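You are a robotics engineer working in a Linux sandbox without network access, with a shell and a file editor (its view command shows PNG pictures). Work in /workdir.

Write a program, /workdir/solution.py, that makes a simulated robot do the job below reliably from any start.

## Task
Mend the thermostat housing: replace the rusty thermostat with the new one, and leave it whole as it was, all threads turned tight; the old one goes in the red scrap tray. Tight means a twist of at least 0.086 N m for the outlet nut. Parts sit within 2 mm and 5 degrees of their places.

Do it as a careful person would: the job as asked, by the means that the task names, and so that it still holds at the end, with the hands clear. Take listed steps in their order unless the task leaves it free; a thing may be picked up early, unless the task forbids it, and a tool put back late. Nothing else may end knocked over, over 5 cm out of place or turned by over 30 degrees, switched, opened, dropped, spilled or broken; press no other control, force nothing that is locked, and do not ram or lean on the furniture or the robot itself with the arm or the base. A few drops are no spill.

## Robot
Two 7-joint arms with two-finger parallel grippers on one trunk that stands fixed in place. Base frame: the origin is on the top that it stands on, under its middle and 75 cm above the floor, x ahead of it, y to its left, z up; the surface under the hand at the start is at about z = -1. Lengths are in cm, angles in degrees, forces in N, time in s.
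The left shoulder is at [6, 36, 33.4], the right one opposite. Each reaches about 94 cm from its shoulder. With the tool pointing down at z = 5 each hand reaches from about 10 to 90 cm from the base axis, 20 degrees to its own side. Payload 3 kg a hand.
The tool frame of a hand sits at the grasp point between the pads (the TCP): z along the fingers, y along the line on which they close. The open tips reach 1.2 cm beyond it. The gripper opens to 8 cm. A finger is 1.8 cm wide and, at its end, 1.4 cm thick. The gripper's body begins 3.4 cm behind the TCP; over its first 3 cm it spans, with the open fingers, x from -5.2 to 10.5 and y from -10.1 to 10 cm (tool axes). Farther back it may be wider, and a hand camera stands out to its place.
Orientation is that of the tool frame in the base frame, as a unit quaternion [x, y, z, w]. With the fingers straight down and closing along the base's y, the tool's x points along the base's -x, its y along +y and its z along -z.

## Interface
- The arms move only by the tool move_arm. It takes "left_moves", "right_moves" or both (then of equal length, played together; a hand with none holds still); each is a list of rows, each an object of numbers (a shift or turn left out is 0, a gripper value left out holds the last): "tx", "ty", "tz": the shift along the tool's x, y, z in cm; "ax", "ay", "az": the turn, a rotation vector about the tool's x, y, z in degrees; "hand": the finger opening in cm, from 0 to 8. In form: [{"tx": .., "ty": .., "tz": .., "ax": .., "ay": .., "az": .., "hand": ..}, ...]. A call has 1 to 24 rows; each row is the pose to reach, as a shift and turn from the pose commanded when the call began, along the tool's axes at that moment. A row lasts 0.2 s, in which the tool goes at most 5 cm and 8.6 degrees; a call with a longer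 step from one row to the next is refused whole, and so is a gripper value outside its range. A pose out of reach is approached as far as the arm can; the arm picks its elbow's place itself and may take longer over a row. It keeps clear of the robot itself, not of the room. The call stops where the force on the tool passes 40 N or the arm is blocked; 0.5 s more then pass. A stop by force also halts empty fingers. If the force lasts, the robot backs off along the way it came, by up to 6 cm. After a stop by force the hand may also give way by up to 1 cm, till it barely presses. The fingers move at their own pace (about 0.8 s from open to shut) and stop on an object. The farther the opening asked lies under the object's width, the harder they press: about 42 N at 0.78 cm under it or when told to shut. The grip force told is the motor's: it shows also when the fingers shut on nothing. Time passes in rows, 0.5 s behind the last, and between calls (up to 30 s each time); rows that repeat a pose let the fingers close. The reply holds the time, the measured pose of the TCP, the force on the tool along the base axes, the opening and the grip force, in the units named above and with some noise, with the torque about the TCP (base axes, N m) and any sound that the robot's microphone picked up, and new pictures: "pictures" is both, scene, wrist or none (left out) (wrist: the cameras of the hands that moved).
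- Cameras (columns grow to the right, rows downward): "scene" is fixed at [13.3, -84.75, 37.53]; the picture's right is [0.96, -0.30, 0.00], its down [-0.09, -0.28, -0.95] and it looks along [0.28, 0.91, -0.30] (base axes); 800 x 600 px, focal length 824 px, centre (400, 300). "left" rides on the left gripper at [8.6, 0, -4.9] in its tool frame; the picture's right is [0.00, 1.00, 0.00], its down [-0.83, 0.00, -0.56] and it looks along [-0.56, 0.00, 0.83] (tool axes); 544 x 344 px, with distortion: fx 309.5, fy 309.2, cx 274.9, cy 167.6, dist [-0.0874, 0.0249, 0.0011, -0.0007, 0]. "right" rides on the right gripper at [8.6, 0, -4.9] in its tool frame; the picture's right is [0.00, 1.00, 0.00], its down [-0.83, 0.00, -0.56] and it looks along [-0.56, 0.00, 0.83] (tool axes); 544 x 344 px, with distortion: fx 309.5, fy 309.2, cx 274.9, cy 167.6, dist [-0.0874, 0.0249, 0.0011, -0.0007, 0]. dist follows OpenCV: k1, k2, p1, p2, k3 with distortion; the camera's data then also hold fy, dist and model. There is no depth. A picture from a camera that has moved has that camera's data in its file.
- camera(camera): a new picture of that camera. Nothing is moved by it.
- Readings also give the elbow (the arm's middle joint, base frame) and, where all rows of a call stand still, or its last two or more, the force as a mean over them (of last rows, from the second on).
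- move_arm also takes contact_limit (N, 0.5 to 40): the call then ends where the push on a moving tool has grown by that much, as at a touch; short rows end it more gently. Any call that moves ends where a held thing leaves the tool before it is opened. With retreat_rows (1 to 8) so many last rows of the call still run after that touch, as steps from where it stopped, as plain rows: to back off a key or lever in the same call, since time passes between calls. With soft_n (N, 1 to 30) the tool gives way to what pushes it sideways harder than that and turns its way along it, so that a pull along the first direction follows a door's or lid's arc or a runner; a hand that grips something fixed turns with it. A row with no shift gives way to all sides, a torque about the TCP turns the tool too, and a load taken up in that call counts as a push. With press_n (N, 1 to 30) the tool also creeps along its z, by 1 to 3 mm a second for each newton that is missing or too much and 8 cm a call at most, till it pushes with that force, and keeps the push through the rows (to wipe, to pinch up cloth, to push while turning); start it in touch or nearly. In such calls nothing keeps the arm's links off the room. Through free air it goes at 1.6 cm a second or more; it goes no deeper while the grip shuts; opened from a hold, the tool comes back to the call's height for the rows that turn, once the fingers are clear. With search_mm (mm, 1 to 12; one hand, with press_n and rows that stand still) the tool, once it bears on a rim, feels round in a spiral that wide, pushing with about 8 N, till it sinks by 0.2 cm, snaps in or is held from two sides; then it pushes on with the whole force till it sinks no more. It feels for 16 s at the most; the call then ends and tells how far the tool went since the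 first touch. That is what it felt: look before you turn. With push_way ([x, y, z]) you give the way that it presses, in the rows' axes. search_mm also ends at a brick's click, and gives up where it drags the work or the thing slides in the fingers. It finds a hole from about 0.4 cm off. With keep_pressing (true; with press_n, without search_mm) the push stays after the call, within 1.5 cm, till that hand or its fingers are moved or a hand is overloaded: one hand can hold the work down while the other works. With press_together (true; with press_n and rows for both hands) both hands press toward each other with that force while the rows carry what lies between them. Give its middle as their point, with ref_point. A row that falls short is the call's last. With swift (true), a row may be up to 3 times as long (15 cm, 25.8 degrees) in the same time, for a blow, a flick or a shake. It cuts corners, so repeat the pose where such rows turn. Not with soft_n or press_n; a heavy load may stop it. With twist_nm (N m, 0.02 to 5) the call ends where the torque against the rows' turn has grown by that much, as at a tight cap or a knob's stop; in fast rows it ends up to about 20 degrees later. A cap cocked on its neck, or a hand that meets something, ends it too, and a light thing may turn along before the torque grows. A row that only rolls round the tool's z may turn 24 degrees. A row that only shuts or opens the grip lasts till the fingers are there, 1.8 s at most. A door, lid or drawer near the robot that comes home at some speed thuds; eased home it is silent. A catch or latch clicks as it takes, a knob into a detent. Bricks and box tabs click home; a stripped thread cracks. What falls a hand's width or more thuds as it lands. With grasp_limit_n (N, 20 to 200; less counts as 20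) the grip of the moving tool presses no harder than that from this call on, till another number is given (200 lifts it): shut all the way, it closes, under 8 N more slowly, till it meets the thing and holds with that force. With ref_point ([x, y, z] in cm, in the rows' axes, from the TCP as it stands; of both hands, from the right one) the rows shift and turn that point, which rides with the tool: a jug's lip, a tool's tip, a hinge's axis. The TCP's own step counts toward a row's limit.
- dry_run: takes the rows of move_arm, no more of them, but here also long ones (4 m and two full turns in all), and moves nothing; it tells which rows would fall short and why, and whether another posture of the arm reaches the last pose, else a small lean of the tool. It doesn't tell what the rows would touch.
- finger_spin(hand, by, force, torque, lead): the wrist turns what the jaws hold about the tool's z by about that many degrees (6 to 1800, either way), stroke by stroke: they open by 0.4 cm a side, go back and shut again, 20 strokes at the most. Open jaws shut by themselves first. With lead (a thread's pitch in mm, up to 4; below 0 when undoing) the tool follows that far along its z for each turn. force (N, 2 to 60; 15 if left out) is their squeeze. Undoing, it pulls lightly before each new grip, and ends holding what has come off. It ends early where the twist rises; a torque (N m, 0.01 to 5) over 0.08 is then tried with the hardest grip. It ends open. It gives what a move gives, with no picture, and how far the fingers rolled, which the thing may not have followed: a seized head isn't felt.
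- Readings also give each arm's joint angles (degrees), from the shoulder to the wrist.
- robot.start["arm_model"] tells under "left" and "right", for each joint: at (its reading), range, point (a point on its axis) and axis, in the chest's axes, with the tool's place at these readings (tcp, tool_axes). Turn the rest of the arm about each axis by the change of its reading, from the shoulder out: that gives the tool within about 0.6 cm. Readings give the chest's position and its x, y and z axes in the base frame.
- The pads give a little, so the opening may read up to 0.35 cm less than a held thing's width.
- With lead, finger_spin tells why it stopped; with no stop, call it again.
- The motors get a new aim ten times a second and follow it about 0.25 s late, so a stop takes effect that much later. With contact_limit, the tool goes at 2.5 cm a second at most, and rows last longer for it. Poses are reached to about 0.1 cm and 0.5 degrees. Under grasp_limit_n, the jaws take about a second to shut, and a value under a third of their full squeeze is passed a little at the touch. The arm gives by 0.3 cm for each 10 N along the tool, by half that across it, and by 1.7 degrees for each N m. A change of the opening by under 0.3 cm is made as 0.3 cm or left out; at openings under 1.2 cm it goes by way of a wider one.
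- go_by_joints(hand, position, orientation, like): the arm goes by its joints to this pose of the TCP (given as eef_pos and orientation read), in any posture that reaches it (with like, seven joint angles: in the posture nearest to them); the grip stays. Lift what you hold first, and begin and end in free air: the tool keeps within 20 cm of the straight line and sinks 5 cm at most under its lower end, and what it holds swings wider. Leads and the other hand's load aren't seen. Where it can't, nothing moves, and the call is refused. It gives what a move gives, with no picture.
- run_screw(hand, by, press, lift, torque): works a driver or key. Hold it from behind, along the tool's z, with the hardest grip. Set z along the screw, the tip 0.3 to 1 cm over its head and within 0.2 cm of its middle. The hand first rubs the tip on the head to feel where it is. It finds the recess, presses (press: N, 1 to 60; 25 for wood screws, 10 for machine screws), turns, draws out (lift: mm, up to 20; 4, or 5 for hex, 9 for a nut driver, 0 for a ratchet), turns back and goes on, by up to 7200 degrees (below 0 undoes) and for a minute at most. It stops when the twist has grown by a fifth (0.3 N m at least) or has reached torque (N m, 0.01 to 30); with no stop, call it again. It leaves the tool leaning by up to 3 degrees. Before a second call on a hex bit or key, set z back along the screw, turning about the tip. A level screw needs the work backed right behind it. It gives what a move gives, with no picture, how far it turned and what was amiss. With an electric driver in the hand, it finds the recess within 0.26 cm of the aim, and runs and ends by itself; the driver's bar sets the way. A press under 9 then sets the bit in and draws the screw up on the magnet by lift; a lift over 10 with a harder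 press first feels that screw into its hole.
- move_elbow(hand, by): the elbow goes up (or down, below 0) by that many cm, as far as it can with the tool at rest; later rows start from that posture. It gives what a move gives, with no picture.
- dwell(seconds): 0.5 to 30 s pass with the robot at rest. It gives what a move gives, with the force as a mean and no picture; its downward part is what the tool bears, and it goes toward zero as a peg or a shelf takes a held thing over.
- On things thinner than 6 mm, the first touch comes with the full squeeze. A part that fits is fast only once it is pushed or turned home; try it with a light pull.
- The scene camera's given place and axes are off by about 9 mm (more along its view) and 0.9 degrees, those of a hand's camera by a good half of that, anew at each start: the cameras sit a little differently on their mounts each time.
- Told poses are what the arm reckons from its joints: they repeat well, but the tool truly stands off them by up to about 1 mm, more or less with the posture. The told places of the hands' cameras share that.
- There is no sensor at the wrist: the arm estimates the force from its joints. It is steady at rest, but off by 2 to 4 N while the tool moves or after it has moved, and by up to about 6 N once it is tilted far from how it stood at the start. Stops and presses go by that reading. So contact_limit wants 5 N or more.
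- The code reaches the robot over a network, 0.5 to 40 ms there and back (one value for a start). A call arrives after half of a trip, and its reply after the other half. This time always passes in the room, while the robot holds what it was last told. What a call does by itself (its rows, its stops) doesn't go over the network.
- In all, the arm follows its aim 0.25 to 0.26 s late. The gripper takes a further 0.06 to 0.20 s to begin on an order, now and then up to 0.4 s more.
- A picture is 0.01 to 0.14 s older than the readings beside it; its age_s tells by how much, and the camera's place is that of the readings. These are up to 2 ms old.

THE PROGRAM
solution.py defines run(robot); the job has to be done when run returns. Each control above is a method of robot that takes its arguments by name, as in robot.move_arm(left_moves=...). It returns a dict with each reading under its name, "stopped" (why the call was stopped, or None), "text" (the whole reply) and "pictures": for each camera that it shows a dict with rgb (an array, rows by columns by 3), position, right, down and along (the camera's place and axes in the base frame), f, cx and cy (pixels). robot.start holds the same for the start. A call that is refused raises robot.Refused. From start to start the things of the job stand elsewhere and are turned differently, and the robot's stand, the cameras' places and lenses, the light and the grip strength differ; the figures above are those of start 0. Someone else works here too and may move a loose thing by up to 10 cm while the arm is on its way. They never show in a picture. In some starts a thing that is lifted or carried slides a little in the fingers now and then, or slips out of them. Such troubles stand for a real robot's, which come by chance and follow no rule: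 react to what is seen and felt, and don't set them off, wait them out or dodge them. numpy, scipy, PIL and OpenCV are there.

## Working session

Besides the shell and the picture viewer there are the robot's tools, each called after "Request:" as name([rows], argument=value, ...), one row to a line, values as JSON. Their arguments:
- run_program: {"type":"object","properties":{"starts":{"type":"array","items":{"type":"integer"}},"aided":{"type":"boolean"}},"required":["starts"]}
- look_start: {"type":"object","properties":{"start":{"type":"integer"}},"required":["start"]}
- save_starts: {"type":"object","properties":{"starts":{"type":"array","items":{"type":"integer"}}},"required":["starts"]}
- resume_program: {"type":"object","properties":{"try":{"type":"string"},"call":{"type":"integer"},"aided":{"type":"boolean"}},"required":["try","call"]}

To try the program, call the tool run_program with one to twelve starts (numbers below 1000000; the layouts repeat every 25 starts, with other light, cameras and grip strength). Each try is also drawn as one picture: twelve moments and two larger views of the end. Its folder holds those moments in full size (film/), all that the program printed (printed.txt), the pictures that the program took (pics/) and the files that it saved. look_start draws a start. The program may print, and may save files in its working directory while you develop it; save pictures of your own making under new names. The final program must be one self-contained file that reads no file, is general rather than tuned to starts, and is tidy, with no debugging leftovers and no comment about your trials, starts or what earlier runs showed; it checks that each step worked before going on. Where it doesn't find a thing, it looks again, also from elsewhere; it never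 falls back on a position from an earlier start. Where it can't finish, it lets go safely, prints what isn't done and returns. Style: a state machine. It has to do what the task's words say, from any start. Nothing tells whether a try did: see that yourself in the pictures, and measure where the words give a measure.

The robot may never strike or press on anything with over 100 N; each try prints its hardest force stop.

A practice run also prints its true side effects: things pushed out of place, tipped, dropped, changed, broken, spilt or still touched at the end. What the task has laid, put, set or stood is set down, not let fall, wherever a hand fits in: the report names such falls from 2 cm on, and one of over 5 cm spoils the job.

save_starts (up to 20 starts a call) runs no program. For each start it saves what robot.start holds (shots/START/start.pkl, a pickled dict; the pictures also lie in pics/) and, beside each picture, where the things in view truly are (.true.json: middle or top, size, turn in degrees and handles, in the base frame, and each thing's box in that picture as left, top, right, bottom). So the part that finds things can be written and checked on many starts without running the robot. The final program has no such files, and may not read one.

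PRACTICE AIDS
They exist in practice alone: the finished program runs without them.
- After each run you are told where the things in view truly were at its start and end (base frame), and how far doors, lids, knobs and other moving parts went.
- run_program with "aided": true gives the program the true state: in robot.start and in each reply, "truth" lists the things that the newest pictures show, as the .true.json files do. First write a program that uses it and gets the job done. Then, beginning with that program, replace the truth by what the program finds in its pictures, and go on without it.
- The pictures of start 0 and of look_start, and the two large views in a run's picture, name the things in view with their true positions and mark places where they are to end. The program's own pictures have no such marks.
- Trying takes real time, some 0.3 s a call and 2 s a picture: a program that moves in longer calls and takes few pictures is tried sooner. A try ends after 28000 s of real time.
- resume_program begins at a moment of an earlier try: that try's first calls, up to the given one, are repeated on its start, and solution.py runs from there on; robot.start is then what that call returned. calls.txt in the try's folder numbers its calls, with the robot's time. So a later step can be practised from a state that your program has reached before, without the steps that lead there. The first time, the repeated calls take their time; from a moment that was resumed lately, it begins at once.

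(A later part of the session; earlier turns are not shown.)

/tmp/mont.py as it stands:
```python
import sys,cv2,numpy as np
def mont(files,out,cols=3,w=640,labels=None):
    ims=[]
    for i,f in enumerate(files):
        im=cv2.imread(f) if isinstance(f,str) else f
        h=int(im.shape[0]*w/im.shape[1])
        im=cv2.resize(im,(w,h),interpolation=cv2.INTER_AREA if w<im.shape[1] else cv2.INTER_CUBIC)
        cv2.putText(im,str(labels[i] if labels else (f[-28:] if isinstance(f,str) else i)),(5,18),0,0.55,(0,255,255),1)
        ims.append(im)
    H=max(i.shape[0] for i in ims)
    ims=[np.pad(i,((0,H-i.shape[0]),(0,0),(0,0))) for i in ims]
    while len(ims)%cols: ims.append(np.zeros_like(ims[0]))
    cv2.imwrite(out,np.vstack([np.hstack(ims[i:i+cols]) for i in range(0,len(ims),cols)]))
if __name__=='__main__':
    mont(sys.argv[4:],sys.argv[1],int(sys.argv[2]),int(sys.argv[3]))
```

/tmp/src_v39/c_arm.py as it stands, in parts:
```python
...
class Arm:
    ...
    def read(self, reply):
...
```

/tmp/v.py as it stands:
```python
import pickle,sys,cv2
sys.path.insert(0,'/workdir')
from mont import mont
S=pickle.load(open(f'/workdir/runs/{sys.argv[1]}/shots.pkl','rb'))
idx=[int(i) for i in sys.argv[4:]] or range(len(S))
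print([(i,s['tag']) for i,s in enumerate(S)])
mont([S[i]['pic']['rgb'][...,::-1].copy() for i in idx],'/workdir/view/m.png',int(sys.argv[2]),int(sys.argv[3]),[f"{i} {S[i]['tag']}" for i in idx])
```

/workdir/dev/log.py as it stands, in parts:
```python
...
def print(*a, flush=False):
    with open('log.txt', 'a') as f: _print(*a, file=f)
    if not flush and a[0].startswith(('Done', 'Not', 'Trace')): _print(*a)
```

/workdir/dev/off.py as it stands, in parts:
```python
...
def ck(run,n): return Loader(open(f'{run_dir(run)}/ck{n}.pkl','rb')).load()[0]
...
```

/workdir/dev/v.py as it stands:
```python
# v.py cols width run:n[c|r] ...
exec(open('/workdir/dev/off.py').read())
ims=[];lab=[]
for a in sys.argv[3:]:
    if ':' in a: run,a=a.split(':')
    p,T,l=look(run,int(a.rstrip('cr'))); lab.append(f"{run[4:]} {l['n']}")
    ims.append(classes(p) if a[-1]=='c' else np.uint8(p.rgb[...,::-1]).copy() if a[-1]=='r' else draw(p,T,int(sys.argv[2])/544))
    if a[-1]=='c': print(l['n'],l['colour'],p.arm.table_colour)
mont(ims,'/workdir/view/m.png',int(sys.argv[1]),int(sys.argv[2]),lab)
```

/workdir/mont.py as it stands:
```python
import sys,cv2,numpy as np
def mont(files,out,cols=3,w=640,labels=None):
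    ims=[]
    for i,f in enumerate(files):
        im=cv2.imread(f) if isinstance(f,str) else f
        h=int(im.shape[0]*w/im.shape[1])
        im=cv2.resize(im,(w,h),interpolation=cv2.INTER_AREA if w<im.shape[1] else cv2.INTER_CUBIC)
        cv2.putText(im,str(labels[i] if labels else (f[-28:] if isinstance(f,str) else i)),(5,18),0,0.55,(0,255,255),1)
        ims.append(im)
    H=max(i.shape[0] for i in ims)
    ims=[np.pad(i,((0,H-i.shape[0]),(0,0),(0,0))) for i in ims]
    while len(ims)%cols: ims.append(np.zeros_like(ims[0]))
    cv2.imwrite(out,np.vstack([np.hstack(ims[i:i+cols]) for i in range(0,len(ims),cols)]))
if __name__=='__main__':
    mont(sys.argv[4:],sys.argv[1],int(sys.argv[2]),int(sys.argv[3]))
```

View /workdir/view/m.png

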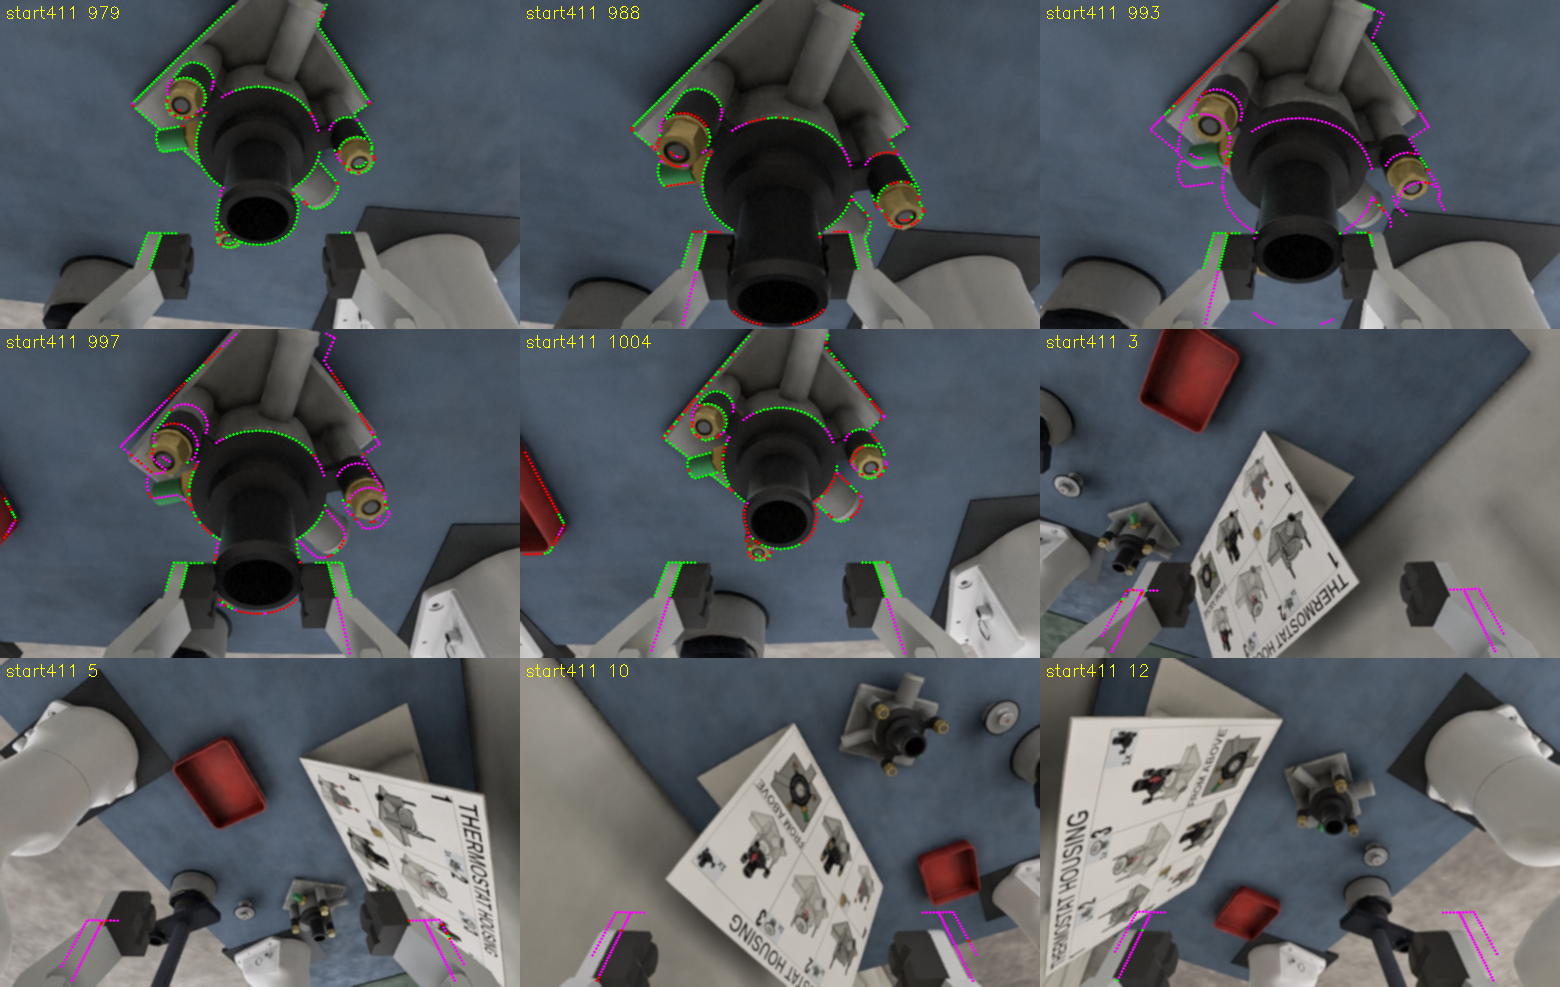

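```bash
cd /workdir; n=$(grep -n "^TIGHTEN_NUT" runs/042_start414/log.txt | head -1 | cut -d: -f1); sed -n "$((n-42)),$((n+25))p" runs/042_start414/log.txt | cut -c1-230; echo; echo ======; n=$(grep -n "^TIGHTEN_NUT" runs/042_start417/log.txt | head -1 | cut -d: -f1); sed -n "$((n-22)),$((n+25))p" runs/042_start417/log.txt | cut -c1-230
```

```text
 658   1053   check_hold nut 0.98 gap 1.26 fit [-0.09 -0.    1.51] [ 0.  0. -0.] hold [-0.09 -0.    1.51]  
 660   1056   go [-0.03  0.   -0.14] F [ 1.1 -0.3 -5.6] 1.26
 661   1057   go [0.05 0.03 0.01] F [0.3 2.8 0.3] 1.26
 663   1059  tighten_nut ========= cpu 55
 668   1086   sees housing True 0.83 [26.21  0.28 -0.52] -33.79 
 673   1112   sees housing True 0.83 [26.23  0.29 -0.52] -34.18 
 678   1138   sees housing True 0.83 [26.2   0.29 -0.52] -34.0 
 681   1142    go [ 0.06 -0.01  0.44] F [-2.   4.1 13.3] 1.23
 688   1148    go [-0.    0.04 -0.02] F [0.5 0.3 0.5] 1.82
 689   1149   wrench_nut -60 None 23/3 23/20 23/20 23/2 23/15 23/3  hyaw []
 690   1149   sees housing True 0.81 [26.21  0.28 -0.52] -34.22 
 693   1153    go [0.02 0.03 0.45] F [-1.   3.1 15.6] 1.23
 700   1159    go [ 0.02 -0.01  0.05] F [ 0.8 -0.3  0.4] 1.82
 701   1160   wrench_nut -60 None 23/11 23/15 23/13 23/14 23/12 23/3  hyaw []
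 702   1160   sees housing True 0.83 [26.22  0.27 -0.52] -34.06 
 705   1164    go [-0.   -0.04  0.44] F [-0.7  3.7 15.7] 1.23
 712   1169    go [0.03 0.01 0.02] F [ 1.2  0.8 -0.2] 1.82
 713   1170   wrench_nut -60 None 23/21 23/27 23/19 23/23 23/3 23/28  hyaw []
 714   1170   sees housing True 0.83 [26.23  0.27 -0.52] -33.92 
 717   1174    go [0.07 0.01 0.45] F [-2.9  3.9 16.4] 1.23
 724   1180    go [0.02 0.01 0.01] F [ 0.7 -0.7  0.7] 1.82
 725   1181   wrench_nut -60 None 23/12 23/22 23/11 23/22 23/18 23/9  hyaw []
 726   1181   sees housing True 0.82 [26.23  0.25 -0.52] -34.27 
 729   1185    go [0.02 0.   0.44] F [-1.5  3.6 16. ] 1.23
 736   1191    go [ 0.02 -0.01 -0.  ] F [ 1.4 -0.5  0.4] 1.82
 737   1192   wrench_nut -60 None 23/12 23/8 23/5 23/-1 23/21 23/17  hyaw []
 738   1192   sees housing True 0.84 [26.23  0.21 -0.52] -33.97 
 741   1196    go [0.03 0.01 0.44] F [-1.5  3.6 16.3] 1.23
 748   1202    go [ 0.03 -0.01  0.04] F [ 1.5 -0.8  0.6] 1.82
 749   1202   wrench_nut -60 None 23/12 23/15 23/1 23/32 23/14 23/23  hyaw []
 750   1202   sees housing True 0.84 [26.24  0.2  -0.52] -34.15 
 753   1207    go [ 0.04 -0.02  0.45] F [-2.1  6.  16.6] 1.23
 760   1212    go [0.03 0.01 0.03] F [3.5 0.  0.2] 1.82
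 761   1213   wrench_nut -60 None 23/15 23/20 23/18 23/18 23/32 23/1  hyaw []
 762   1213   sees housing True 0.83 [26.26  0.19 -0.52] -34.17 
 765   1217    go [0.01 0.   0.46] F [-1.7  5.9 17.9] 1.23
 772   1223    go [0.03 0.02 0.05] F [ 0.4 -0.2  0.1] 1.82
 773   1224   wrench_nut -60 None 23/19 23/6 23/10 23/-13 23/14 23/12  hyaw []
 774   1224   sees housing True 0.83 [26.26  0.2  -0.52] -34.19 
 777   1228    go [0.06 0.04 0.43] F [-2.5  5.2 16.8] 1.23
 780   1230      !! move_arm stops so far: 1, the hardest at 64 N | stopped in row 1 (left hand): the force on the tool passed its limit at 64 N (the readings are from after the stop); the commanded pose is now the measured one
 780   1230    TROUBLE in wrench_nut the left arm stopped: stopped in row 1 (left hand): the force on the tool passed its limit at 64 N (the readings are from after the stop); the commanded pose is now the measured one
TIGHTEN_NUT: the left arm stopped: stopped in row 1 (left hand): the force on the tool passed its limit at 64 N (the readings are from after the stop); the commanded pose is now the measured one
 780   1230  recover ========= cpu 56
 782   1233  tighten_nut ========= cpu 56
 785   1235   approach left [ 26.63   5.18  13.18 -94.19   0.  ] cost l1 q [ 16.  -7.  43. 161.  11.  24. -46.]
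 786   1235   sees housing True 0.76 [26.31  0.17 -0.52] -33.83 
 788   1237   sees housing True 0.8 [26.27  0.16 -0.52] -33.93 
 789   1238   settle [ 0.07  0.03 -0.03] [0.37 0.17] F [ 0.9 -0.7 -0.3]
 794   1242   settle [-0.01 -0.03 -0.08] [0.37 0.16] F [ 1.6 -0.1 -0.7]
 797   1244   sees housing True 0.82 [26.27  0.13 -0.52] -33.89 
 800   1248    go [ 0.02 -0.01  0.41] F [-2.1  4.7 18.6] 1.37
 814   1259    go [-0.02 -0.   -0.06] F [1.7 0.9 0.2] 1.88
 823   1265   wrench_nut -60 0.35 32/6 23/31 23/34 26/31 34/33 37/49 37/43 37/46 37/40 37/44 37/29 37/29 40/46 88/0 88/10 88/5 88/10 88/6 88/6 88/3 88/6  hyaw []
 824   1265   sees housing True 0.77 [26.31  0.13 -0.52] -34.63 
 826   1267    sees housing True 0.74 [26.34  0.15 -0.52] -34.32 
 826   1267   sits nut True 0.89 [ 0.   -0.    0.01] 0.0 
 826   1267  fit_nut ========= cpu 57
 829   1272   approach left [  18.09  -18.04   13.18 -120.26    0.  ] cost l3 r3 l2 l2 r227 q [ 35.  26.  42. 125. -28.  39. -24.]
 830   1272   sees nut True 0.97 [ 18.09 -17.99  -0.52] -120.11 
 832   1277   sees nut True 0.92 [ 18.06 -18.07  -0.52] -120.37 
 835   1279   settle [ 0.   -0.07 -0.04] [0.37 0.26] F [ 0.8 -0.1  1.3]
 837   1281   settle [ 0.02 -0.03 -0.04] [0.37 0.26] F [1.1 0.8 0.3]
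 839   1282   grasp nut 1.26 24.0 [-0.03 -0.    1.46] F [1.1 0.7 0.2]
 841   1283   check_hold nut 0.98 gap 1.26 fit [-0.03 -0.    1.5 ] [-0.  0.  0.] hold [-0.03 -0.    1.46]  
 844   1288   approach left [  21.85   -2.     13.14 -146.32    0.25] cost l5 l17 q [  5.   1.  62. 154.  -2.  26. -77.]
 845   1288   check_hold nut 1.0 gap 1.26 fit [-0.03 -0.    1.55] [-0.  0.  0.] hold [-0.03 -0.    1.46]  
 845   1288   sees housing True 0.89 [26.29  0.15 -0.52] -34.5 

======
 712   1152    go [-0.05 -0.05  0.47] F [-1.9 -4.9 12.1] 1.22
 719   1158    go [ 0.01 -0.06  0.04] F [ 0.8 -1.5  0.8] 1.82
 720   1159   wrench_nut -60 None 22/1 22/-15 22/-17 22/-3 22/-13 22/-10  hyaw []
 721   1159   sees housing True 0.83 [26.04 11.02 -0.78] -28.93 
 724   1163    go [ 0.03 -0.07  0.48] F [-2.6 -4.3 12.3] 1.22
 731   1169    go [ 0.05 -0.06  0.07] F [-2.3 -0.4  2.6] 1.84
 732   1170   wrench_nut -60 None 22/4 22/-7 22/3 22/-6 22/-3 22/1  hyaw []
 733   1170   sees housing True 0.87 [26.02 11.08 -0.78] -28.95 
 736   1174    go [-0.01 -0.03  0.49] F [-2.5 -3.3 11.5] 1.22
 743   1179    go [ 0.01 -0.08  0.02] F [-0.5 -2.   1.6] 1.82
 744   1180   wrench_nut -60 None 22/-8 22/-20 22/-17 22/-11 22/-16 22/5  hyaw []
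 745   1180   sees housing True 0.86 [26.   11.09 -0.78] -28.9 
 748   1184    go [-0.02 -0.06  0.5 ] F [-2.9 -4.2 11.7] 1.22
 762   1195    go [-0.02 -0.06  0.  ] F [-2.1  0.1  2.7] 1.89
 771   1202   wrench_nut -60 0.1 22/-4 22/9 22/15 26/20 34/3 34/6 34/5 36/13 36/11 38/11 38/14 38/9 38/11 89/-7 89/0 89/-1 89/0 89/3 89/2 89/3 89/1  hyaw []
 772   1202   sees housing True 0.86 [26.01 11.14 -0.78] -29.27 
 775   1206    go [ 0.02 -0.07  0.52] F [-3.3 -6.2 12.9] 1.34
 788   1216    go [ 0.01 -0.07  0.  ] F [-2.1 -1.6  0.6] 1.85
 797   1223   wrench_nut -40 0.27 22/-34 22/7 22/15 33/27 33/24 33/28 34/22 34/17 34/14 34/17 36/12 36/2 85/-4 85/-8 85/-13 85/-14 85/-12 85/-9 85/-5 85/-14  hyaw []
 798   1223    spot housing 0.13 [25.49 11.19 -0.78] -170.07 0.0 
 798   1223   sees housing False 0.09 [26.01 11.14 -0.78] -29.27 
 798   1223   TROUBLE in tighten_nut the housing turns along with a nut
TIGHTEN_NUT: the housing turns along with a nut
 798   1223  recover ========= cpu 64
 800   1226  tighten_nut ========= cpu 64
 803   1228   approach right [25.95 16.14 12.92 90.73  0.  ] cost r1 r2 l229 q [ 71.  19.  -2. 126.   1.  35. -22.]
 804   1228   sees housing True 0.9 [25.49 11.15 -0.78] -35.71 
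 806   1230   sees housing True 0.88 [25.49 11.15 -0.78] -35.69 
 808   1232   settle [-0.05 -0.05 -0.02] [ 0.01 -0.24] F [-2.1 -0.7  2.6]
 812   1235   settle [0.02 0.05 0.  ] [ 0.01 -0.24] F [-1.9 -1.1  2.1]
 815   1237   sees housing True 0.87 [25.44 11.15 -0.78] -35.73 
 818   1241    go [0.04 0.05 0.43] F [-2.3 -5.2 12. ] 1.39
 832   1252    go [-0.02  0.    0.03] F [-1.1 -0.2  1.7] 1.89
 841   1258   wrench_nut -60 0.34 43/-4 39/-6 33/-17 26/10 34/22 34/19 34/17 34/17 36/15 38/20 38/15 38/12 39/17 89/-14 89/-14 89/-18 89/-22 89/-16 89/-19 89/-20 89/-21  hyaw []
 842   1258   sees housing True 0.88 [25.5  11.2  -0.78] -35.88 
 844   1260    sees housing True 0.89 [25.48 11.18 -0.78] -35.82 
 844   1260   sits nut True 0.95 [-0.    0.   -0.02] 0.0 
 844   1260  fit_nut ========= cpu 65
 847   1264   approach right [ 28.98  -2.08  12.92 120.16   0.  ] cost l124 r2 r16 r17 l12 q [ 71.   0. -15. 155.   0.  25. -64.]
 848   1264   sees nut True 0.94 [29.02 -2.12 -0.78] 60.27 
 850   1269   sees nut True 0.91 [28.98 -2.08 -0.78] 60.13 
 852   1271   settle [-0.06  0.04 -0.03] [-0.39  0.1 ] F [-0.6 -0.6  0.7]
 857   1275   settle [ 0.05 -0.02  0.02] [-0.39 -0.06] F [ 0.  -0.4  2.5]
 859   1276   grasp nut 1.24 37.3 [-0.07  0.    1.52] F [ 0.3 -0.4  2.8]
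 861   1277   check_hold nut 0.97 gap 1.24 fit [-0.07  0.    1.53] [-0. -0. -0.] hold [-0.07  0.    1.52]  
 864   1282   approach right [20.86  9.1  12.94 32.18  0.  ] cost r5 q [ 87.   9. -15. 142.   5.  28.  36.]
 865   1282   check_hold nut 1.0 gap 1.24 fit [-0.07  0.    1.6 ] [ 0.  0. -0.] hold [-0.07  0.    1.52]  
 865   1282   sees housing True 0.91 [25.45 11.11 -0.78] -35.83 
```

```bash
cd /workdir; export OMP_NUM_THREADS=1 OPENBLAS_NUM_THREADS=1; sed -n 772,786p runs/042_start414/calls.txt; cat runs/042_start414/printed.txt | tail -20 | cut -c1-400; python - <<'EOF'
exec(open('/workdir/dev/off.py').read())
J=ck('042_start414',780); b=J.bench
print([(t.name,t.place,t.yaw) for t in b.things], b.wall)
print(b.arm.pose,b.barred,b.arm.joints, b.arm.reply['text'])
EOF
cat build.sh; python dev/v.py 3 520 042_start414:762 774 786 788 797 824
```

```text
772 1223.0 s move_arm
773 1223.9 s move_arm
774 1223.9 s camera
775 1225.0 s move_arm
776 1225.9 s move_arm
777 1228.0 s move_arm
778 1228.7 s move_arm
779 1229.4 s move_arm
780 1230.2 s move_arm
781 1231.4 s move_arm
782 1232.7 s move_arm
783 1232.7 s dry_run
784 1233.5 s move_arm
785 1234.8 s move_arm
786 1234.8 s camera
Done. Twists of the nuts: 0.12 N m, 0.35 N m, 0.24 N m
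[('scrap tray', array([23.82, 26.65, -0.52]), np.float64(86.33569158445447)), ('leaflet', array([42.92,  8.59, -0.52]), np.float64(0.11595222703184668)), ('housing', array([26.26,  0.2 , -0.52]), np.float64(-34.194356422238606)), ('nut', array([ 18.09, -18.04,  -0.52]), np.float64(-120.25912364896162))] [  1.    -0.04 -64.47]
[ 26.59   5.2    8.38 -84.32  -0.49] [] [ 14.    6.1  38.4 161.  -15.   14.2 -17.4] clock: 1230.2
left_eef_pos: [26.59, 5.2, 8.38]
left_orientation: [0.671, 0.741, -0.002, 0.004]
left_wrist_force: [-1.2, -1.3, 2.9]
left_ft_torque: [-0.11, 0.29, -0.07]
left_finger_gap: 1.23
left_grasp_force: 23.4
left_joint angles: [14.0, 6.1, 38.4, 161.0, -15.0, 14.2, -17.4]
left_elbow: [14.28, 28.61, 64.1]
right_eef_pos: [6.02, -91.98, 38.93]
right_orientation: [0.708, 0.706, 0.001, -0.001]
right_wrist_force: [2.2, -0.1, -0.9]
right_ft_torque: [0.14, 0.29, 0.06]
right_finger_gap: 5.01
right_grasp_force: 0.1
right_joint angles: [-85.3, 0.1, -4.7, 109.8, 0.1, 70.2, 0.1]
right_elbow: [6.0, -44.29, 64.99]
left joints allow a turn about the tool's z of: [230.0, -140.0]
chest position: [0.01, -0.02, 33.42]
chest axes: [[1.0, -0.0001, 0.0], [0.0001, 1.0, 0.0], [0.0, 0.0, 1.0]]
stops so far: 1, the hardest at 64 N
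stopped in row 1 (left hand): the force on the tool passed its limit at 64 N (the readings are from after the stop); the commanded pose is now the measured one
#!/bin/bash
# build.sh [final | RUN CALL [patch.py]]
cd /workdir
if [ "$1" = final ]; then cat src/*.py > solution.py
else cat src/*.py dev/log.py $3 > solution.py
  [ -n "$2" ] && sed -i "s/^RESUME = None/RESUME = ('$1', $2)/" solution.py
fi
python -c "exec(open('solution.py').read())" && wc -l solution.py
```

View /workdir/view/m.png

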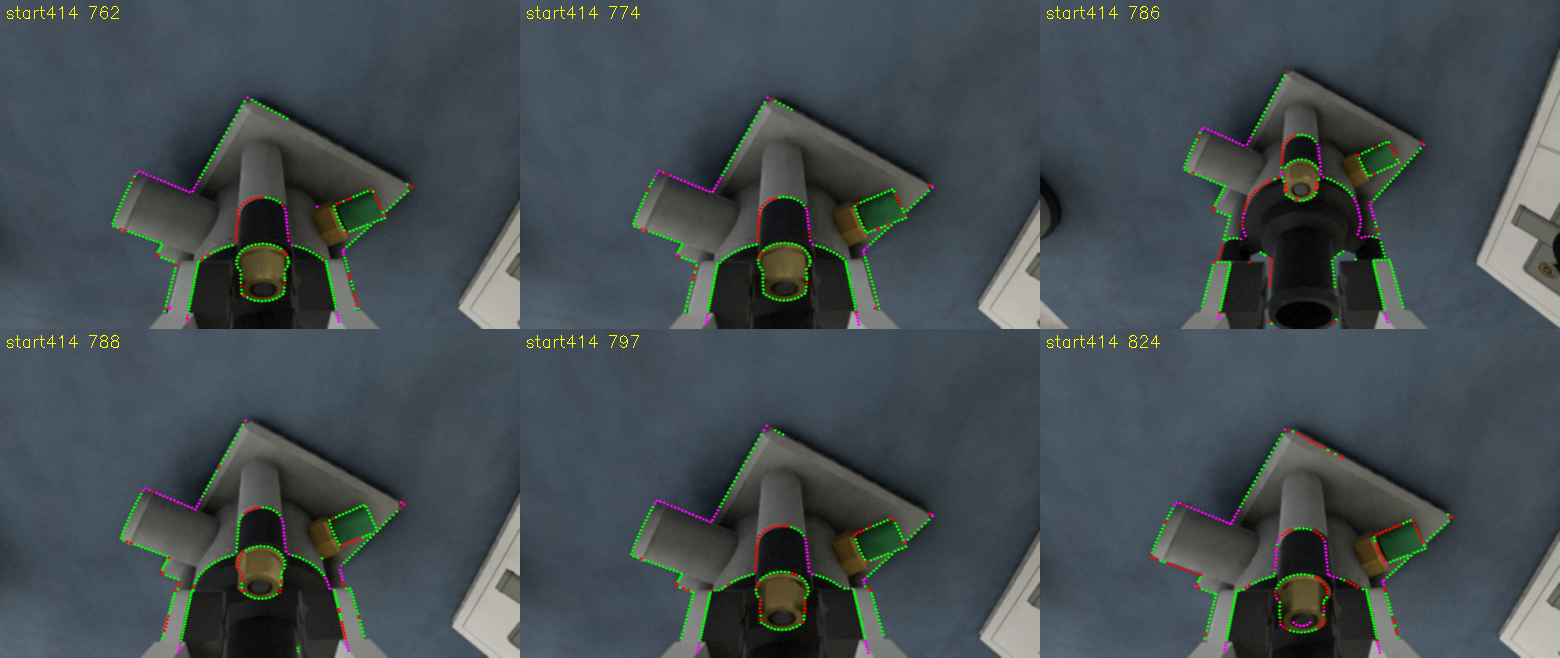

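```bash
cd /workdir; grep -H "TROUBLE.*passed its limit" runs/*/log.txt | sed 's/(the readings.*//; s/runs.//; s/.log.txt//; s/  */ /g; s/the force on the tool passed its limit//' | cut -c1-150; echo; grep -c "wrench_nut" runs/0[34]*/log.txt | awk -F: '{s+=$2} END{print s, "strokes"}'
cat > solution.py <<'EOF'
import numpy as np
def run(robot):
    r=robot.start
    def show(r): print(r['clock'], r['left_eef_pos'], r['left_wrist_force'], r['left_ft_torque'], r['left_finger_gap'], r['left_joint angles'], r['stopped'])
    show(r)
    for i in range(16):
        r=robot.move_arm(left_moves=[dict(az=1.5)])
        show(r)
    for t in r.get('truth',[]): print(t)
EOF
```

```text
022_start3: 395 688 TROUBLE in move the right arm stopped: stopped in row 5 (right hand):  at 40 N 
022_start3: 425 725 TROUBLE in move the right arm stopped: stopped in row 5 (right hand):  at 40 N 
028_start6: 139 250 TROUBLE in wrench_nut the left arm stopped: stopped in row 2 (left hand):  at 40 N 
028_start6: 153 262 TROUBLE in wrench_nut the left arm stopped: stopped in row 2 (left hand):  at 40 N 
028_start6: 476 850 TROUBLE in wrench_nut the left arm stopped: stopped in row 2 (left hand):  at 52 N 
028_start6: 492 864 TROUBLE in wrench_nut the left arm stopped: stopped in row 2 (left hand):  at 40 N 
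028_start6: 575 945 TROUBLE in wrench_nut the left arm stopped: stopped in row 2 (left hand):  at 56 N 
028_start6: 591 958 TROUBLE in wrench_nut the left arm stopped: stopped in row 2 (left hand):  at 46 N 
028_start6: 623 987 TROUBLE in wrench_nut the left arm stopped: stopped in row 2 (left hand):  at 52 N 
028_start6: 639 1001 TROUBLE in wrench_nut the left arm stopped: stopped in row 2 (left hand):  at 40 N 
028_start6: 738 1162 TROUBLE in wrench_nut the left arm stopped: stopped in row 2 (left hand):  at 48 N 
028_start8: 771 1198 TROUBLE in wrench_nut the left arm stopped: stopped in row 2 (left hand):  at 40 N 
034_start211: 236 537 TROUBLE in scrap_old the left arm stopped: stopped in row 2 (left hand):  at 40 N 
034_start211: 243 544 TROUBLE in scrap_old the left arm stopped: stopped in row 2 (left hand):  at 57 N 
034_start211: 250 550 TROUBLE in scrap_old the left arm stopped: stopped in row 2 (left hand):  at 40 N 
034_start211: 267 563 TROUBLE in settle the left arm stopped: stopped in row 1 (left hand):  at 42 N 
034_start211: 274 570 TROUBLE in scrap_old the left arm stopped: stopped in row 2 (left hand):  at 61 N 
034_start211: 281 576 TROUBLE in scrap_old the left arm stopped: stopped in row 2 (left hand):  at 40 N 
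034_start211: 298 590 TROUBLE in settle the left arm stopped: stopped in row 1 (left hand):  at 43 N 
034_start216: 195 411 TROUBLE in undo_nut the nut cannot be turned: stopped in row 13 (left hand):  at 40 N 
034_start217: 844 1357 TROUBLE in wrench_nut the right arm stopped: stopped in row 2 (right hand):  at 79 N 
038_start306: 340 663 TROUBLE in approach the right arm stopped: stopped in row 7 (right hand):  at 93 N 
038_start306: 358 689 TROUBLE in approach the right arm stopped: stopped in row 23 (right hand):  at 40 N 
038_start306: 374 711 TROUBLE in approach the right arm stopped: stopped in row 7 (right hand):  at 118 N 
038_start306: 390 733 TROUBLE in approach the right arm stopped: stopped in row 7 (right hand):  at 94 N 
038_start306: 407 758 TROUBLE in approach the right arm stopped: stopped in row 7 (right hand):  at 94 N 
038_start306: 425 784 TROUBLE in approach the right arm stopped: stopped in row 24 (right hand):  at 42 N 
038_start306: 441 806 TROUBLE in approach the right arm stopped: stopped in row 7 (right hand):  at 97 N 
038_start306: 457 828 TROUBLE in approach the right arm stopped: stopped in row 7 (right hand):  at 89 N 
038_start306: 474 854 TROUBLE in approach the right arm stopped: stopped in row 7 (right hand):  at 109 N 
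042_start411: 991 1536 TROUBLE in approach the left arm stopped: stopped in row 4 (left hand):  at 40 N 
042_start414: 780 1230 TROUBLE in wrench_nut the left arm stopped: stopped in row 1 (left hand):  at 64 N 

1243 strokes
```

Request:
resume_program(try="042_start414", call=779, aided=true)

```text
start 414: the program ran to its end; ended at 1241 s after 16 calls; force stops 0; side effects: th nut1 is still touched; picture: runs/043_start414/film.png
truly, at the start (base frame, cm): thermostat housing middle [15.5, -17.3, 3.6], turned -125.0 degrees; new thermostat middle [32.4, -11.2, 1.5], turned 113.0 degrees; water outlet middle [17.2, -18.0, 7.7], turned -125.0 degrees; outlet nut middle [20.4, -20.2, 7.2], turned -125.0 degrees; outlet nut middle [16.6, -12.3, 7.2], turned -125.0 degrees; outlet nut middle [11.7, -19.5, 7.2], turned -125.0 degrees; rusty thermostat middle [16.2, -17.3, 3.7], turned -125.0 degrees; scrap top [23.3, 26.6, -0.1], turned -94.0 degrees; leaflet middle [52.5, 8.3, 12.7], turned -91.0 degrees
truly, at the end (base frame, cm): thermostat housing middle [25.5, 0.1, 3.6], turned -125.0 degrees; new thermostat middle [26.3, 0.1, 3.7], turned -86.0 degrees; water outlet middle [27.3, -0.6, 7.7], turned -125.0 degrees; outlet nut middle [30.4, -2.7, 7.2], turned -125.0 degrees; outlet nut middle [18.1, -18.1, 0.0], turned 30.0 degrees; red scrap tray middle [23.3, 26.6, 1.0], turned -94.0 degrees; leaflet middle [52.5, 8.3, 12.7], turned -91.0 degrees
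40.0, 160.9, -15.6, 14.3, -25.7] None
1234.5 [26.68, 5.17, 8.38] [1.4, 5.5, 16.3] [-0.04, 0.22, 0.42] 1.23 [12.1, 6.4, 40.0, 160.9, -16.1, 14.3, -26.4] None
1235.2 [26.68, 5.16, 8.38] [0.7, 4.9, 16.0] [-0.19, 0.07, 0.43] 1.23 [11.9, 6.5, 40.2, 160.6, -16.3, 14.8, -27.9] None
1236.0 [26.68, 5.15, 8.38] [1.2, 5.2, 17.1] [-0.11, 0.25, 0.45] 1.23 [12.0, 6.5, 40.1, 160.6, -16.8, 14.8, -28.5] None
1236.7 [26.68, 5.15, 8.39] [0.6, 6.6, 17.0] [-0.2, 0.23, 0.39] 1.26 [11.5, 6.5, 40.5, 160.7, -16.8, 14.5, -30.4] None
1237.4 [26.69, 5.14, 8.38] [-1.0, 2.7, 16.4] [-0.14, 0.26, 0.46] 1.26 [11.2, 6.6, 40.8, 160.6, -17.0, 14.8, -31.8] None
1238.1 [26.69, 5.12, 8.38] [-0.9, 4.5, 17.4] [-0.07, 0.35, 0.42] 1.26 [11.1, 6.6, 40.8, 160.6, -17.5, 14.8, -32.9] None
1238.8 [26.69, 5.12, 8.38] [-1.6, 4.8, 17.6] [-0.12, 0.37, 0.28] 1.26 [10.4, 6.7, 41.5, 160.7, -16.9, 14.5, -34.8] None
1239.5 [26.67, 5.1, 8.38] [-1.0, 4.2, 17.6] [-0.06, 0.46, 0.27] 1.29 [10.3, 6.7, 41.5, 160.7, -17.6, 14.4, -35.8] None
1240.2 [26.67, 5.08, 8.38] [-1.2, 2.5, 18.4] [-0.07, 0.43, 0.29] 1.32 [10.2, 6.8, 41.6, 160.5, -17.9, 14.8, -37.0] None
1241.0 [26.67, 5.07, 8.38] [-0.7, 2.8, 18.4] [-0.05, 0.45, 0.12] 1.32 [9.4, 6.8, 42.4, 160.6, -17.3, 14.5, -39.2] None
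{'name': 'thermostat housing', 'centre': [25.5, 0.1, 3.6], 'size': [13.9, 13.7, 8.3], 'yaw': -125.0, 'tilt': 0, 'foot_top_z': [-0.5, 7.8]}
{'name': 'new thermostat', 'centre': [26.3, 0.1, 3.7], 'size': [5.4, 5.4, 4.1], 'yaw': -86.0, 'tilt': 0, 'foot_top_z': [1.7, 5.8]}
{'name': 'water outlet', 'centre': [27.3, -0.6, 7.7], 'size': [10.6, 9.4, 6.0], 'yaw': -125.0, 'tilt': 0, 'foot_top_z': [4.7, 10.7]}
{'name': 'outlet nut', 'centre': [30.4, -2.7, 7.2], 'size': [1.7, 1.7, 1.1], 'yaw': -125.0, 'tilt': 0, 'foot_top_z': [6.7, 7.8]}
{'name': 'outlet nut', 'centre': [26.7, 5.1, 7.2], 'size': [1.7, 1.7, 1.1], 'yaw': -6.0, 'tilt': 0, 'foot_top_z': [6.7, 7.8]}
{'name': 'outlet nut', 'centre': [18.1, -18.1, 0.0], 'size': [1.7, 1.7, 1.1], 'yaw': 30.0, 'tilt': 0, 'foot_top_z': [-0.5, 0.6]}
{'name': 'rusty thermostat', 'centre': [23.6, 24.7, 1.9], 'size': [5.4, 5.4, 4.1], 'yaw': -164.0, 'tilt': 0, 'foot_top_z': [-0.1, 4.0]}
{'name': 'scrap', 'top': [23.3, 26.6, -0.1], 'size': [14.4, 10.4], 'yaw': -94.0}
{'name': 'red scrap tray', 'centre': [23.3, 26.6, 1.0], 'size': [15.0, 11.0, 3.0], 'yaw': -94.0, 'tilt': 0, 'foot_top_z': [-0.5, 2.5]}
{'name': 'leaflet', 'centre': [52.5, 8.3, 12.7], 'size': [42.0, 19.3, 26.5], 'yaw': -91.0, 'tilt': 0, 'foot_top_z': [-0.5, 26.0]}
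```

```bash
cd /workdir; head -9 runs/043_start414/printed.txt; n=$(grep -n "79 N" runs/034_start217/log.txt | head -1 | cut -d: -f1); sed -n "$((n-12)),$((n+22))p" runs/034_start217/log.txt | cut -c1-200
cat > solution.py <<'EOF'
import numpy as np
def run(robot):
    r=robot.start
    def show(r): print(r['clock'], r['left_eef_pos'], r['left_wrist_force'], r['left_ft_torque'][2], r['left_finger_gap'], (r['stopped'] or '')[30:90])
    show(r)
    for cyc in range(8):
        for az in [10,10,10,-10,-10,-10]:
            r=robot.move_arm(left_moves=[dict(az=az)])
            if cyc<2 or r['stopped']: show(r)
            if r['stopped']: return
EOF
```

```text
1229.4 [26.64, 5.25, 8.4] [-0.5, 8.3, 19.1] [-0.11, 0.25, 0.06] 1.23 [14.1, 6.1, 38.2, 161.0, -15.3, 14.2, -16.8] None
1230.1 [26.64, 5.24, 8.4] [-1.6, 7.8, 19.4] [0.02, 0.28, 0.1] 1.23 [14.0, 6.1, 38.3, 160.9, -15.8, 14.3, -17.8] None
1230.8 [26.65, 5.24, 8.4] [-1.3, 8.2, 18.4] [-0.07, 0.16, 0.16] 1.23 [13.4, 6.2, 38.8, 161.0, -15.2, 14.3, -19.8] None
1231.6 [26.65, 5.23, 8.4] [-1.7, 7.7, 18.8] [0.02, 0.11, 0.24] 1.23 [13.4, 6.2, 38.8, 160.9, -15.7, 14.4, -20.6] None
1232.4 [26.66, 5.22, 8.39] [0.0, 9.1, 19.1] [-0.01, 0.16, 0.12] 1.23 [12.9, 6.3, 39.3, 160.9, -15.5, 14.3, -22.5] None
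1233.1 [26.66, 5.2, 8.4] [1.9, 7.1, 17.1] [-0.15, 0.32, 0.29] 1.23 [12.9, 6.3, 39.3, 160.8, -16.2, 14.4, -23.3] None
1233.8 [26.68, 5.17, 8.39] [0.7, 5.4, 17.5] [-0.02, 0.29, 0.32] 1.23 [12.2, 6.4, 40.0, 160.9, -15.6, 14.3, -25.7] None
1234.5 [26.68, 5.17, 8.38] [1.4, 5.5, 16.3] [-0.04, 0.22, 0.42] 1.23 [12.1, 6.4, 40.0, 160.9, -16.1, 14.3, -26.4] None
1235.2 [26.68, 5.16, 8.38] [0.7, 4.9, 16.0] [-0.19, 0.07, 0.43] 1.23 [11.9, 6.5, 40.2, 160.6, -16.3, 14.8, -27.9] None
 814   1325    go [-0.04  0.07  0.1 ] F [1.9 1.2 1.4] 1.24
 816   1328   wrench_nut -60 0.0 err [-0.03 -0.04 -0.06] 29.5 tilt 0 hyaw [-120.0]
 817   1328   sees housing True 0.91 [26.04 11.33 -0.22] -29.29 err [-0.02 -0.03  0.08] 0.7 tilt 0
 820   1332    go [-0.02  0.03  0.54] F [-1.4 -5.4 12.5] 1.24
 825   1337    go [-0.05  0.06  0.08] F [1.7 3.8 0.2] 1.24
 827   1339   wrench_nut -60 0.0 err [-0.05 -0.09 -0.12] -29.4 tilt 0 hyaw [-119.0]
 828   1339   sees housing True 0.91 [26.08 11.35 -0.22] -29.26 err [ 0.02 -0.02  0.08] -0.3 tilt 0
 831   1344    go [-0.06 -0.02  0.53] F [ 0.  -5.3 14.4] 1.24
 836   1348    go [-0.09  0.08  0.09] F [-2.5  0.5  2.7] 1.24
 838   1350   wrench_nut -60 0.0 err [-0.06 -0.06 -0.04] -29.4 tilt 0 hyaw [-120.0]
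 839   1350   sees housing True 0.92 [26.07 11.35 -0.22] -29.34 err [ 0.01 -0.01  0.08] 0.7 tilt 0
 842   1355    go [-0.07  0.02  0.52] F [-2.1 -5.5 13.6] 1.24
 844   1357      !! move_arm stops so far: 1, the hardest at 79 N | stopped in row 2 (right hand): the force on the tool passed its limit at 79 N (the readings are from after the stop); the commanded 
 844   1357    TROUBLE in wrench_nut the right arm stopped: stopped in row 2 (right hand): the force on the tool passed its limit at 79 N (the readings are from after the stop); the commanded pose is 
TIGHTEN_NUT: the right arm stopped: stopped in row 2 (right hand): the force on the tool passed its limit at 79 N (the readings are from after the stop); the commanded pose is now the measured one
 844   1357  recover ========= cpu 58
 846   1359  tighten_nut ========= cpu 58
 849   1361   approach right [21.77  8.8  13.48 30.66  0.  ] cost r1 q [ 18.  13.  50. 142. -20.  32.  55.]
 850   1361   sees housing True 0.93 [26.05 11.35 -0.22] -29.25 err [-0.01 -0.02  0.08] 0.7 tilt 0
 852   1362   sees housing True 0.93 [26.05 11.36 -0.22] -29.34 err [-0.01 -0.01  0.08] 0.7 tilt 0
 853   1363   settle [ 0.    0.02 -0.01] [-0.39  0.06] F [ 0.6  0.3 -0.3]
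 855   1365   settle [ 0.03  0.02 -0.03] [-0.39  0.06] F [-0.3 -0.7 -0.2]
 857   1366   sees housing True 0.87 [26.06 11.39 -0.22] -29.34 err [-0.    0.02  0.08] 0.7 tilt 0
 860   1370    go [-0.01  0.02  0.45] F [ 0.9 -4.3 12.7] 1.4
 865   1376   wrench_nut -60 0.18 err [-0.05 -0.08 -0.01] 7.7 tilt 0 hyaw [-120.0]
 866   1376   sees housing True 0.87 [26.03 11.37 -0.22] -29.66 err [-0.03  0.01  0.08] 0.3 tilt 0
 868   1377    sees housing True 0.92 [26.03 11.36 -0.22] -29.49 err [-0.03 -0.01  0.08] 0.5 tilt 0
 868   1377   sits nut True 0.96 [-0.   -0.    0.02] 0.0 err [-0.07 -0.08  0.03] 7.5 tilt 0
 868   1377  fit_nut ========= cpu 59
 868   1377  put_back ========= cpu 59
 871   1380   approach right [26.03 11.36 13.48 30.51  0.  ] cost r0 r1 q [ 21.  19.  44. 134. -24.  34.  53.]
 872   1380   sees housing True 0.9 [26.08 11.38 -0.22] -29.6 err [0.02 0.02 0.08] 0.4 tilt 0
 874   1381   sees housing True 0.91 [26.05 11.36 -0.22] -29.61 err [-0.01 -0.    0.08] 0.4 tilt 0
 875   1382   settle [-0.01  0.01 -0.03] [-0.01 -0.36] F [-0.2  1.2 -1.2]
 877   1385   settle [-0.03 -0.02  0.01] [-0.01 -0.36] F [ 1.  -1.2  1.4]
```

Request:
resume_program(try="042_start414", call=779)

```text
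start 414: the program ran to its end; ended at 1265 s after 48 calls; force stops 0; side effects: th nut1 is still touched; picture: runs/044_start414/film.png
truly, at the start (base frame, cm): thermostat housing middle [15.5, -17.3, 3.6], turned -125.0 degrees; new thermostat middle [32.4, -11.2, 1.5], turned 113.0 degrees; water outlet middle [17.2, -18.0, 7.7], turned -125.0 degrees; outlet nut middle [20.4, -20.2, 7.2], turned -125.0 degrees; outlet nut middle [16.6, -12.3, 7.2], turned -125.0 degrees; outlet nut middle [11.7, -19.5, 7.2], turned -125.0 degrees; rusty thermostat middle [16.2, -17.3, 3.7], turned -125.0 degrees; scrap top [23.3, 26.6, -0.1], turned -94.0 degrees; leaflet middle [52.5, 8.3, 12.7], turned -91.0 degrees
truly, at the end (base frame, cm): thermostat housing middle [25.5, 0.1, 3.6], turned -125.0 degrees; new thermostat middle [26.3, 0.2, 3.7], turned -86.0 degrees; water outlet middle [27.3, -0.6, 7.7], turned -125.0 degrees; outlet nut middle [30.4, -2.7, 7.2], turned -125.0 degrees; outlet nut middle [26.7, 5.1, 7.2], turned 3.0 degrees; outlet nut middle [18.1, -18.1, 0.0], turned 30.0 degrees; red scrap tray middle [23.3, 26.6, 1.0], turned -94.0 degrees; leaflet middle [52.5, 8.3, 12.7], turned -91.0 degrees
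1229.4 [26.64, 5.25, 8.4] [-0.5, 8.3, 19.1] 0.06 1.23 
1230.1 [26.66, 5.18, 8.39] [-0.9, 8.2, 18.7] 0.28 1.23 
1230.8 [26.67, 5.15, 8.39] [-1.7, 3.8, 18.7] 0.32 1.26 
1231.8 [26.63, 5.05, 8.37] [-1.6, 2.3, 17.5] 0.52 1.34 
1232.5 [26.64, 5.03, 8.37] [-3.3, 1.1, 18.5] 0.16 1.26 
1233.2 [26.65, 5.05, 8.37] [2.2, 1.7, 13.9] 0.21 1.23 
1234.0 [26.66, 5.05, 8.37] [3.2, 2.3, 14.4] 0.19 1.23 
1234.7 [26.65, 5.03, 8.37] [-0.6, 0.8, 15.4] 0.4 1.23 
1235.4 [26.64, 5.02, 8.37] [-2.8, -0.7, 16.3] 0.38 1.26 
1236.2 [26.61, 5.0, 8.37] [-0.2, -1.8, 15.7] 0.16 1.34 
1236.9 [26.65, 5.05, 8.37] [-0.7, 0.3, 16.0] 0.12 1.26 
1237.6 [26.65, 5.03, 8.37] [2.1, 1.6, 15.5] 0.05 1.23 
1238.3 [26.67, 5.03, 8.37] [2.6, 3.0, 13.9] -0.16 1.23
```

```bash
cd /workdir; cat > solution.py <<'EOF'
import numpy as np
def run(robot):
    r=robot.start
    rng=np.random.default_rng(1)
    def show(r,*a): print(*a, r['clock'], r['left_eef_pos'], r['left_wrist_force'], r['left_ft_torque'][2], r['left_finger_gap'], (r['stopped'] or '')[30:130])
    def yaw(r):
        x,y,_,_=r['left_orientation']; return -2*np.degrees(np.arctan2(x,y))
    show(r,yaw(r)); n=0
    for cyc in range(100):
        for to in [-60-rng.uniform(0,5),-92-rng.uniform(0,6)]:
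            d=yaw(r)-to
            dz=(17-r['left_wrist_force'][2])*0.02
            r=robot.move_arm(left_moves=[dict(az=d*k/3,tz=dz) for k in (1,2,3)],contact_limit=10)
            if cyc<1 or cyc==99 or r['stopped']: show(r,cyc,round(to),round(yaw(r))); n+=1
            if n>12: return
EOF
```

```text
(no output)
```

Request:
resume_program(try="042_start414", call=779)

```text
start 414: the program ran to its end; ended at 1241 s after 13 calls; force stops 1, the hardest at 78 N; side effects: th nut1 is still touched; picture: runs/045_start414/film.png
truly, at the start (base frame, cm): thermostat housing middle [15.5, -17.3, 3.6], turned -125.0 degrees; new thermostat middle [32.4, -11.2, 1.5], turned 113.0 degrees; water outlet middle [17.2, -18.0, 7.7], turned -125.0 degrees; outlet nut middle [20.4, -20.2, 7.2], turned -125.0 degrees; outlet nut middle [16.6, -12.3, 7.2], turned -125.0 degrees; outlet nut middle [11.7, -19.5, 7.2], turned -125.0 degrees; rusty thermostat middle [16.2, -17.3, 3.7], turned -125.0 degrees; scrap top [23.3, 26.6, -0.1], turned -94.0 degrees; leaflet middle [52.5, 8.3, 12.7], turned -91.0 degrees
truly, at the end (base frame, cm): thermostat housing middle [25.4, 0.3, 3.6], turned -123.0 degrees; new thermostat middle [26.2, 0.4, 3.7], turned -85.0 degrees; water outlet middle [27.2, -0.3, 7.7], turned -123.0 degrees; outlet nut middle [30.3, -2.4, 7.2], turned -123.0 degrees; outlet nut middle [26.4, 5.3, 7.2], turned 12.0 degrees; outlet nut middle [18.1, -18.1, 0.0], turned 30.0 degrees; red scrap tray middle [23.3, 26.6, 1.0], turned -94.0 degrees; leaflet middle [52.5, 8.3, 12.7], turned -91.0 degrees
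-83.67629851300234 1229.4 [26.64, 5.25, 8.4] [-0.5, 8.3, 19.1] 0.06 1.23 
0 -63 -83 1230.2 [26.58, 5.19, 8.39] [-0.6, -1.1, 3.7] -0.06 1.23 the force on the tool passed its limit at 78 N (the readings are from after the stop); the commanded
0 -98 -85 1231.2 [26.61, 5.17, 8.4] [-0.2, -0.4, 2.1] 0.11 1.23 the force on the tool changed by as much as was asked; the commanded pose now lies on the row's line
1 -61 -82 1232.1 [26.6, 5.17, 8.4] [1.0, 0.3, 2.0] 0.03 1.23 the force on the tool changed by as much as was asked; the commanded pose now lies on the row's line
1 -98 -83 1233.0 [26.6, 5.16, 8.4] [-0.1, 0.4, 0.8] 0.15 1.23 the force on the tool changed by as much as was asked; the commanded pose now lies on the row's line
2 -62 -83 1233.9 [26.61, 5.14, 8.41] [4.1, -1.8, -0.1] 0.15 1.23 the force on the tool changed by as much as was asked; the commanded pose now lies on the row's line
2 -95 -84 1234.9 [26.58, 5.15, 8.37] [-1.2, -0.1, 1.5] 0.25 1.23 the force on the tool changed by as much as was asked; the commanded pose now lies on the row's line
3 -64 -80 1235.9 [26.58, 5.15, 8.37] [1.2, -0.1, 1.2] 0.09 1.23 the force on the tool changed by as much as was asked; the commanded pose now lies on the row's line
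3 -94 -81 1236.8 [26.53, 5.12, 8.36] [-0.5, 0.4, -0.2] 0.09 1.26 the force on the tool changed by as much as was asked; the commanded pose now lies on the row's line
4 -63 -80 1237.7 [26.54, 5.13, 8.36] [2.1, 0.0, 0.1] 0.12 1.26 the force on the tool changed by as much as was asked; the commanded pose now lies on the row's line
4 -92 -80 1238.6 [26.49, 5.16, 8.27] [-0.5, -0.2, -0.9] 0.07 1.26 the force on the tool changed by as much as was asked; the commanded pose now lies on the row's line
5 -64 -77 1239.6 [26.51, 5.17, 8.25] [0.4, -0.1, 1.3] 0.14 1.26 the force on the tool changed by as much as was asked; the commanded pose now lies on the row's line
5 -95 -79 1240.5 [26.48, 5.17, 8.23] [-0.4, 1.4, -0.3] 0.39 1.26 the force on the tool changed by as much as was asked; the commanded pose now lies on the row's line
6 -62 -78 1241.4 [26.47, 5.17, 8.23] [0.7, -0.2, 0.0] 0.08 1.26 the force on the tool changed by as much as was asked; the commanded pose now lies on the row's line
```

```bash
cd /workdir; cat > solution.py <<'EOF'
import numpy as np
def run(robot):
    r=robot.start
    def yaw(r):
        x,y,_,_=r['left_orientation']; return -2*np.degrees(np.arctan2(x,y))
    def nut(r): return [t['yaw'] for t in robot.camera(camera='left')['truth'] if t['name'] in ('outlet nut','thermostat housing')]
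    for mid in (-83.7,-78,-70,-80,-82,-83.7,-85,-87,-90):
        out=[]
        for k in range(5):
            dz=(15-r['left_wrist_force'][2])*0.025
            d=yaw(r)-mid
            r=robot.move_arm(left_moves=[dict(az=d*min(1,(i+1)/3)+1.0*np.sin(i*np.pi/6),tz=dz*min(1,(i+1)/3)) for i in range(24)])
            out.append(f"{yaw(r):.1f}/{r['left_wrist_force'][2]:.0f}"+(('!'+r['stopped'][11:18]+r['stopped'].split(' at ')[1][:5]) if r['stopped'] else ''))
        print(mid,r['clock'],out,nut(r))
EOF
```

```text
(no output)
```

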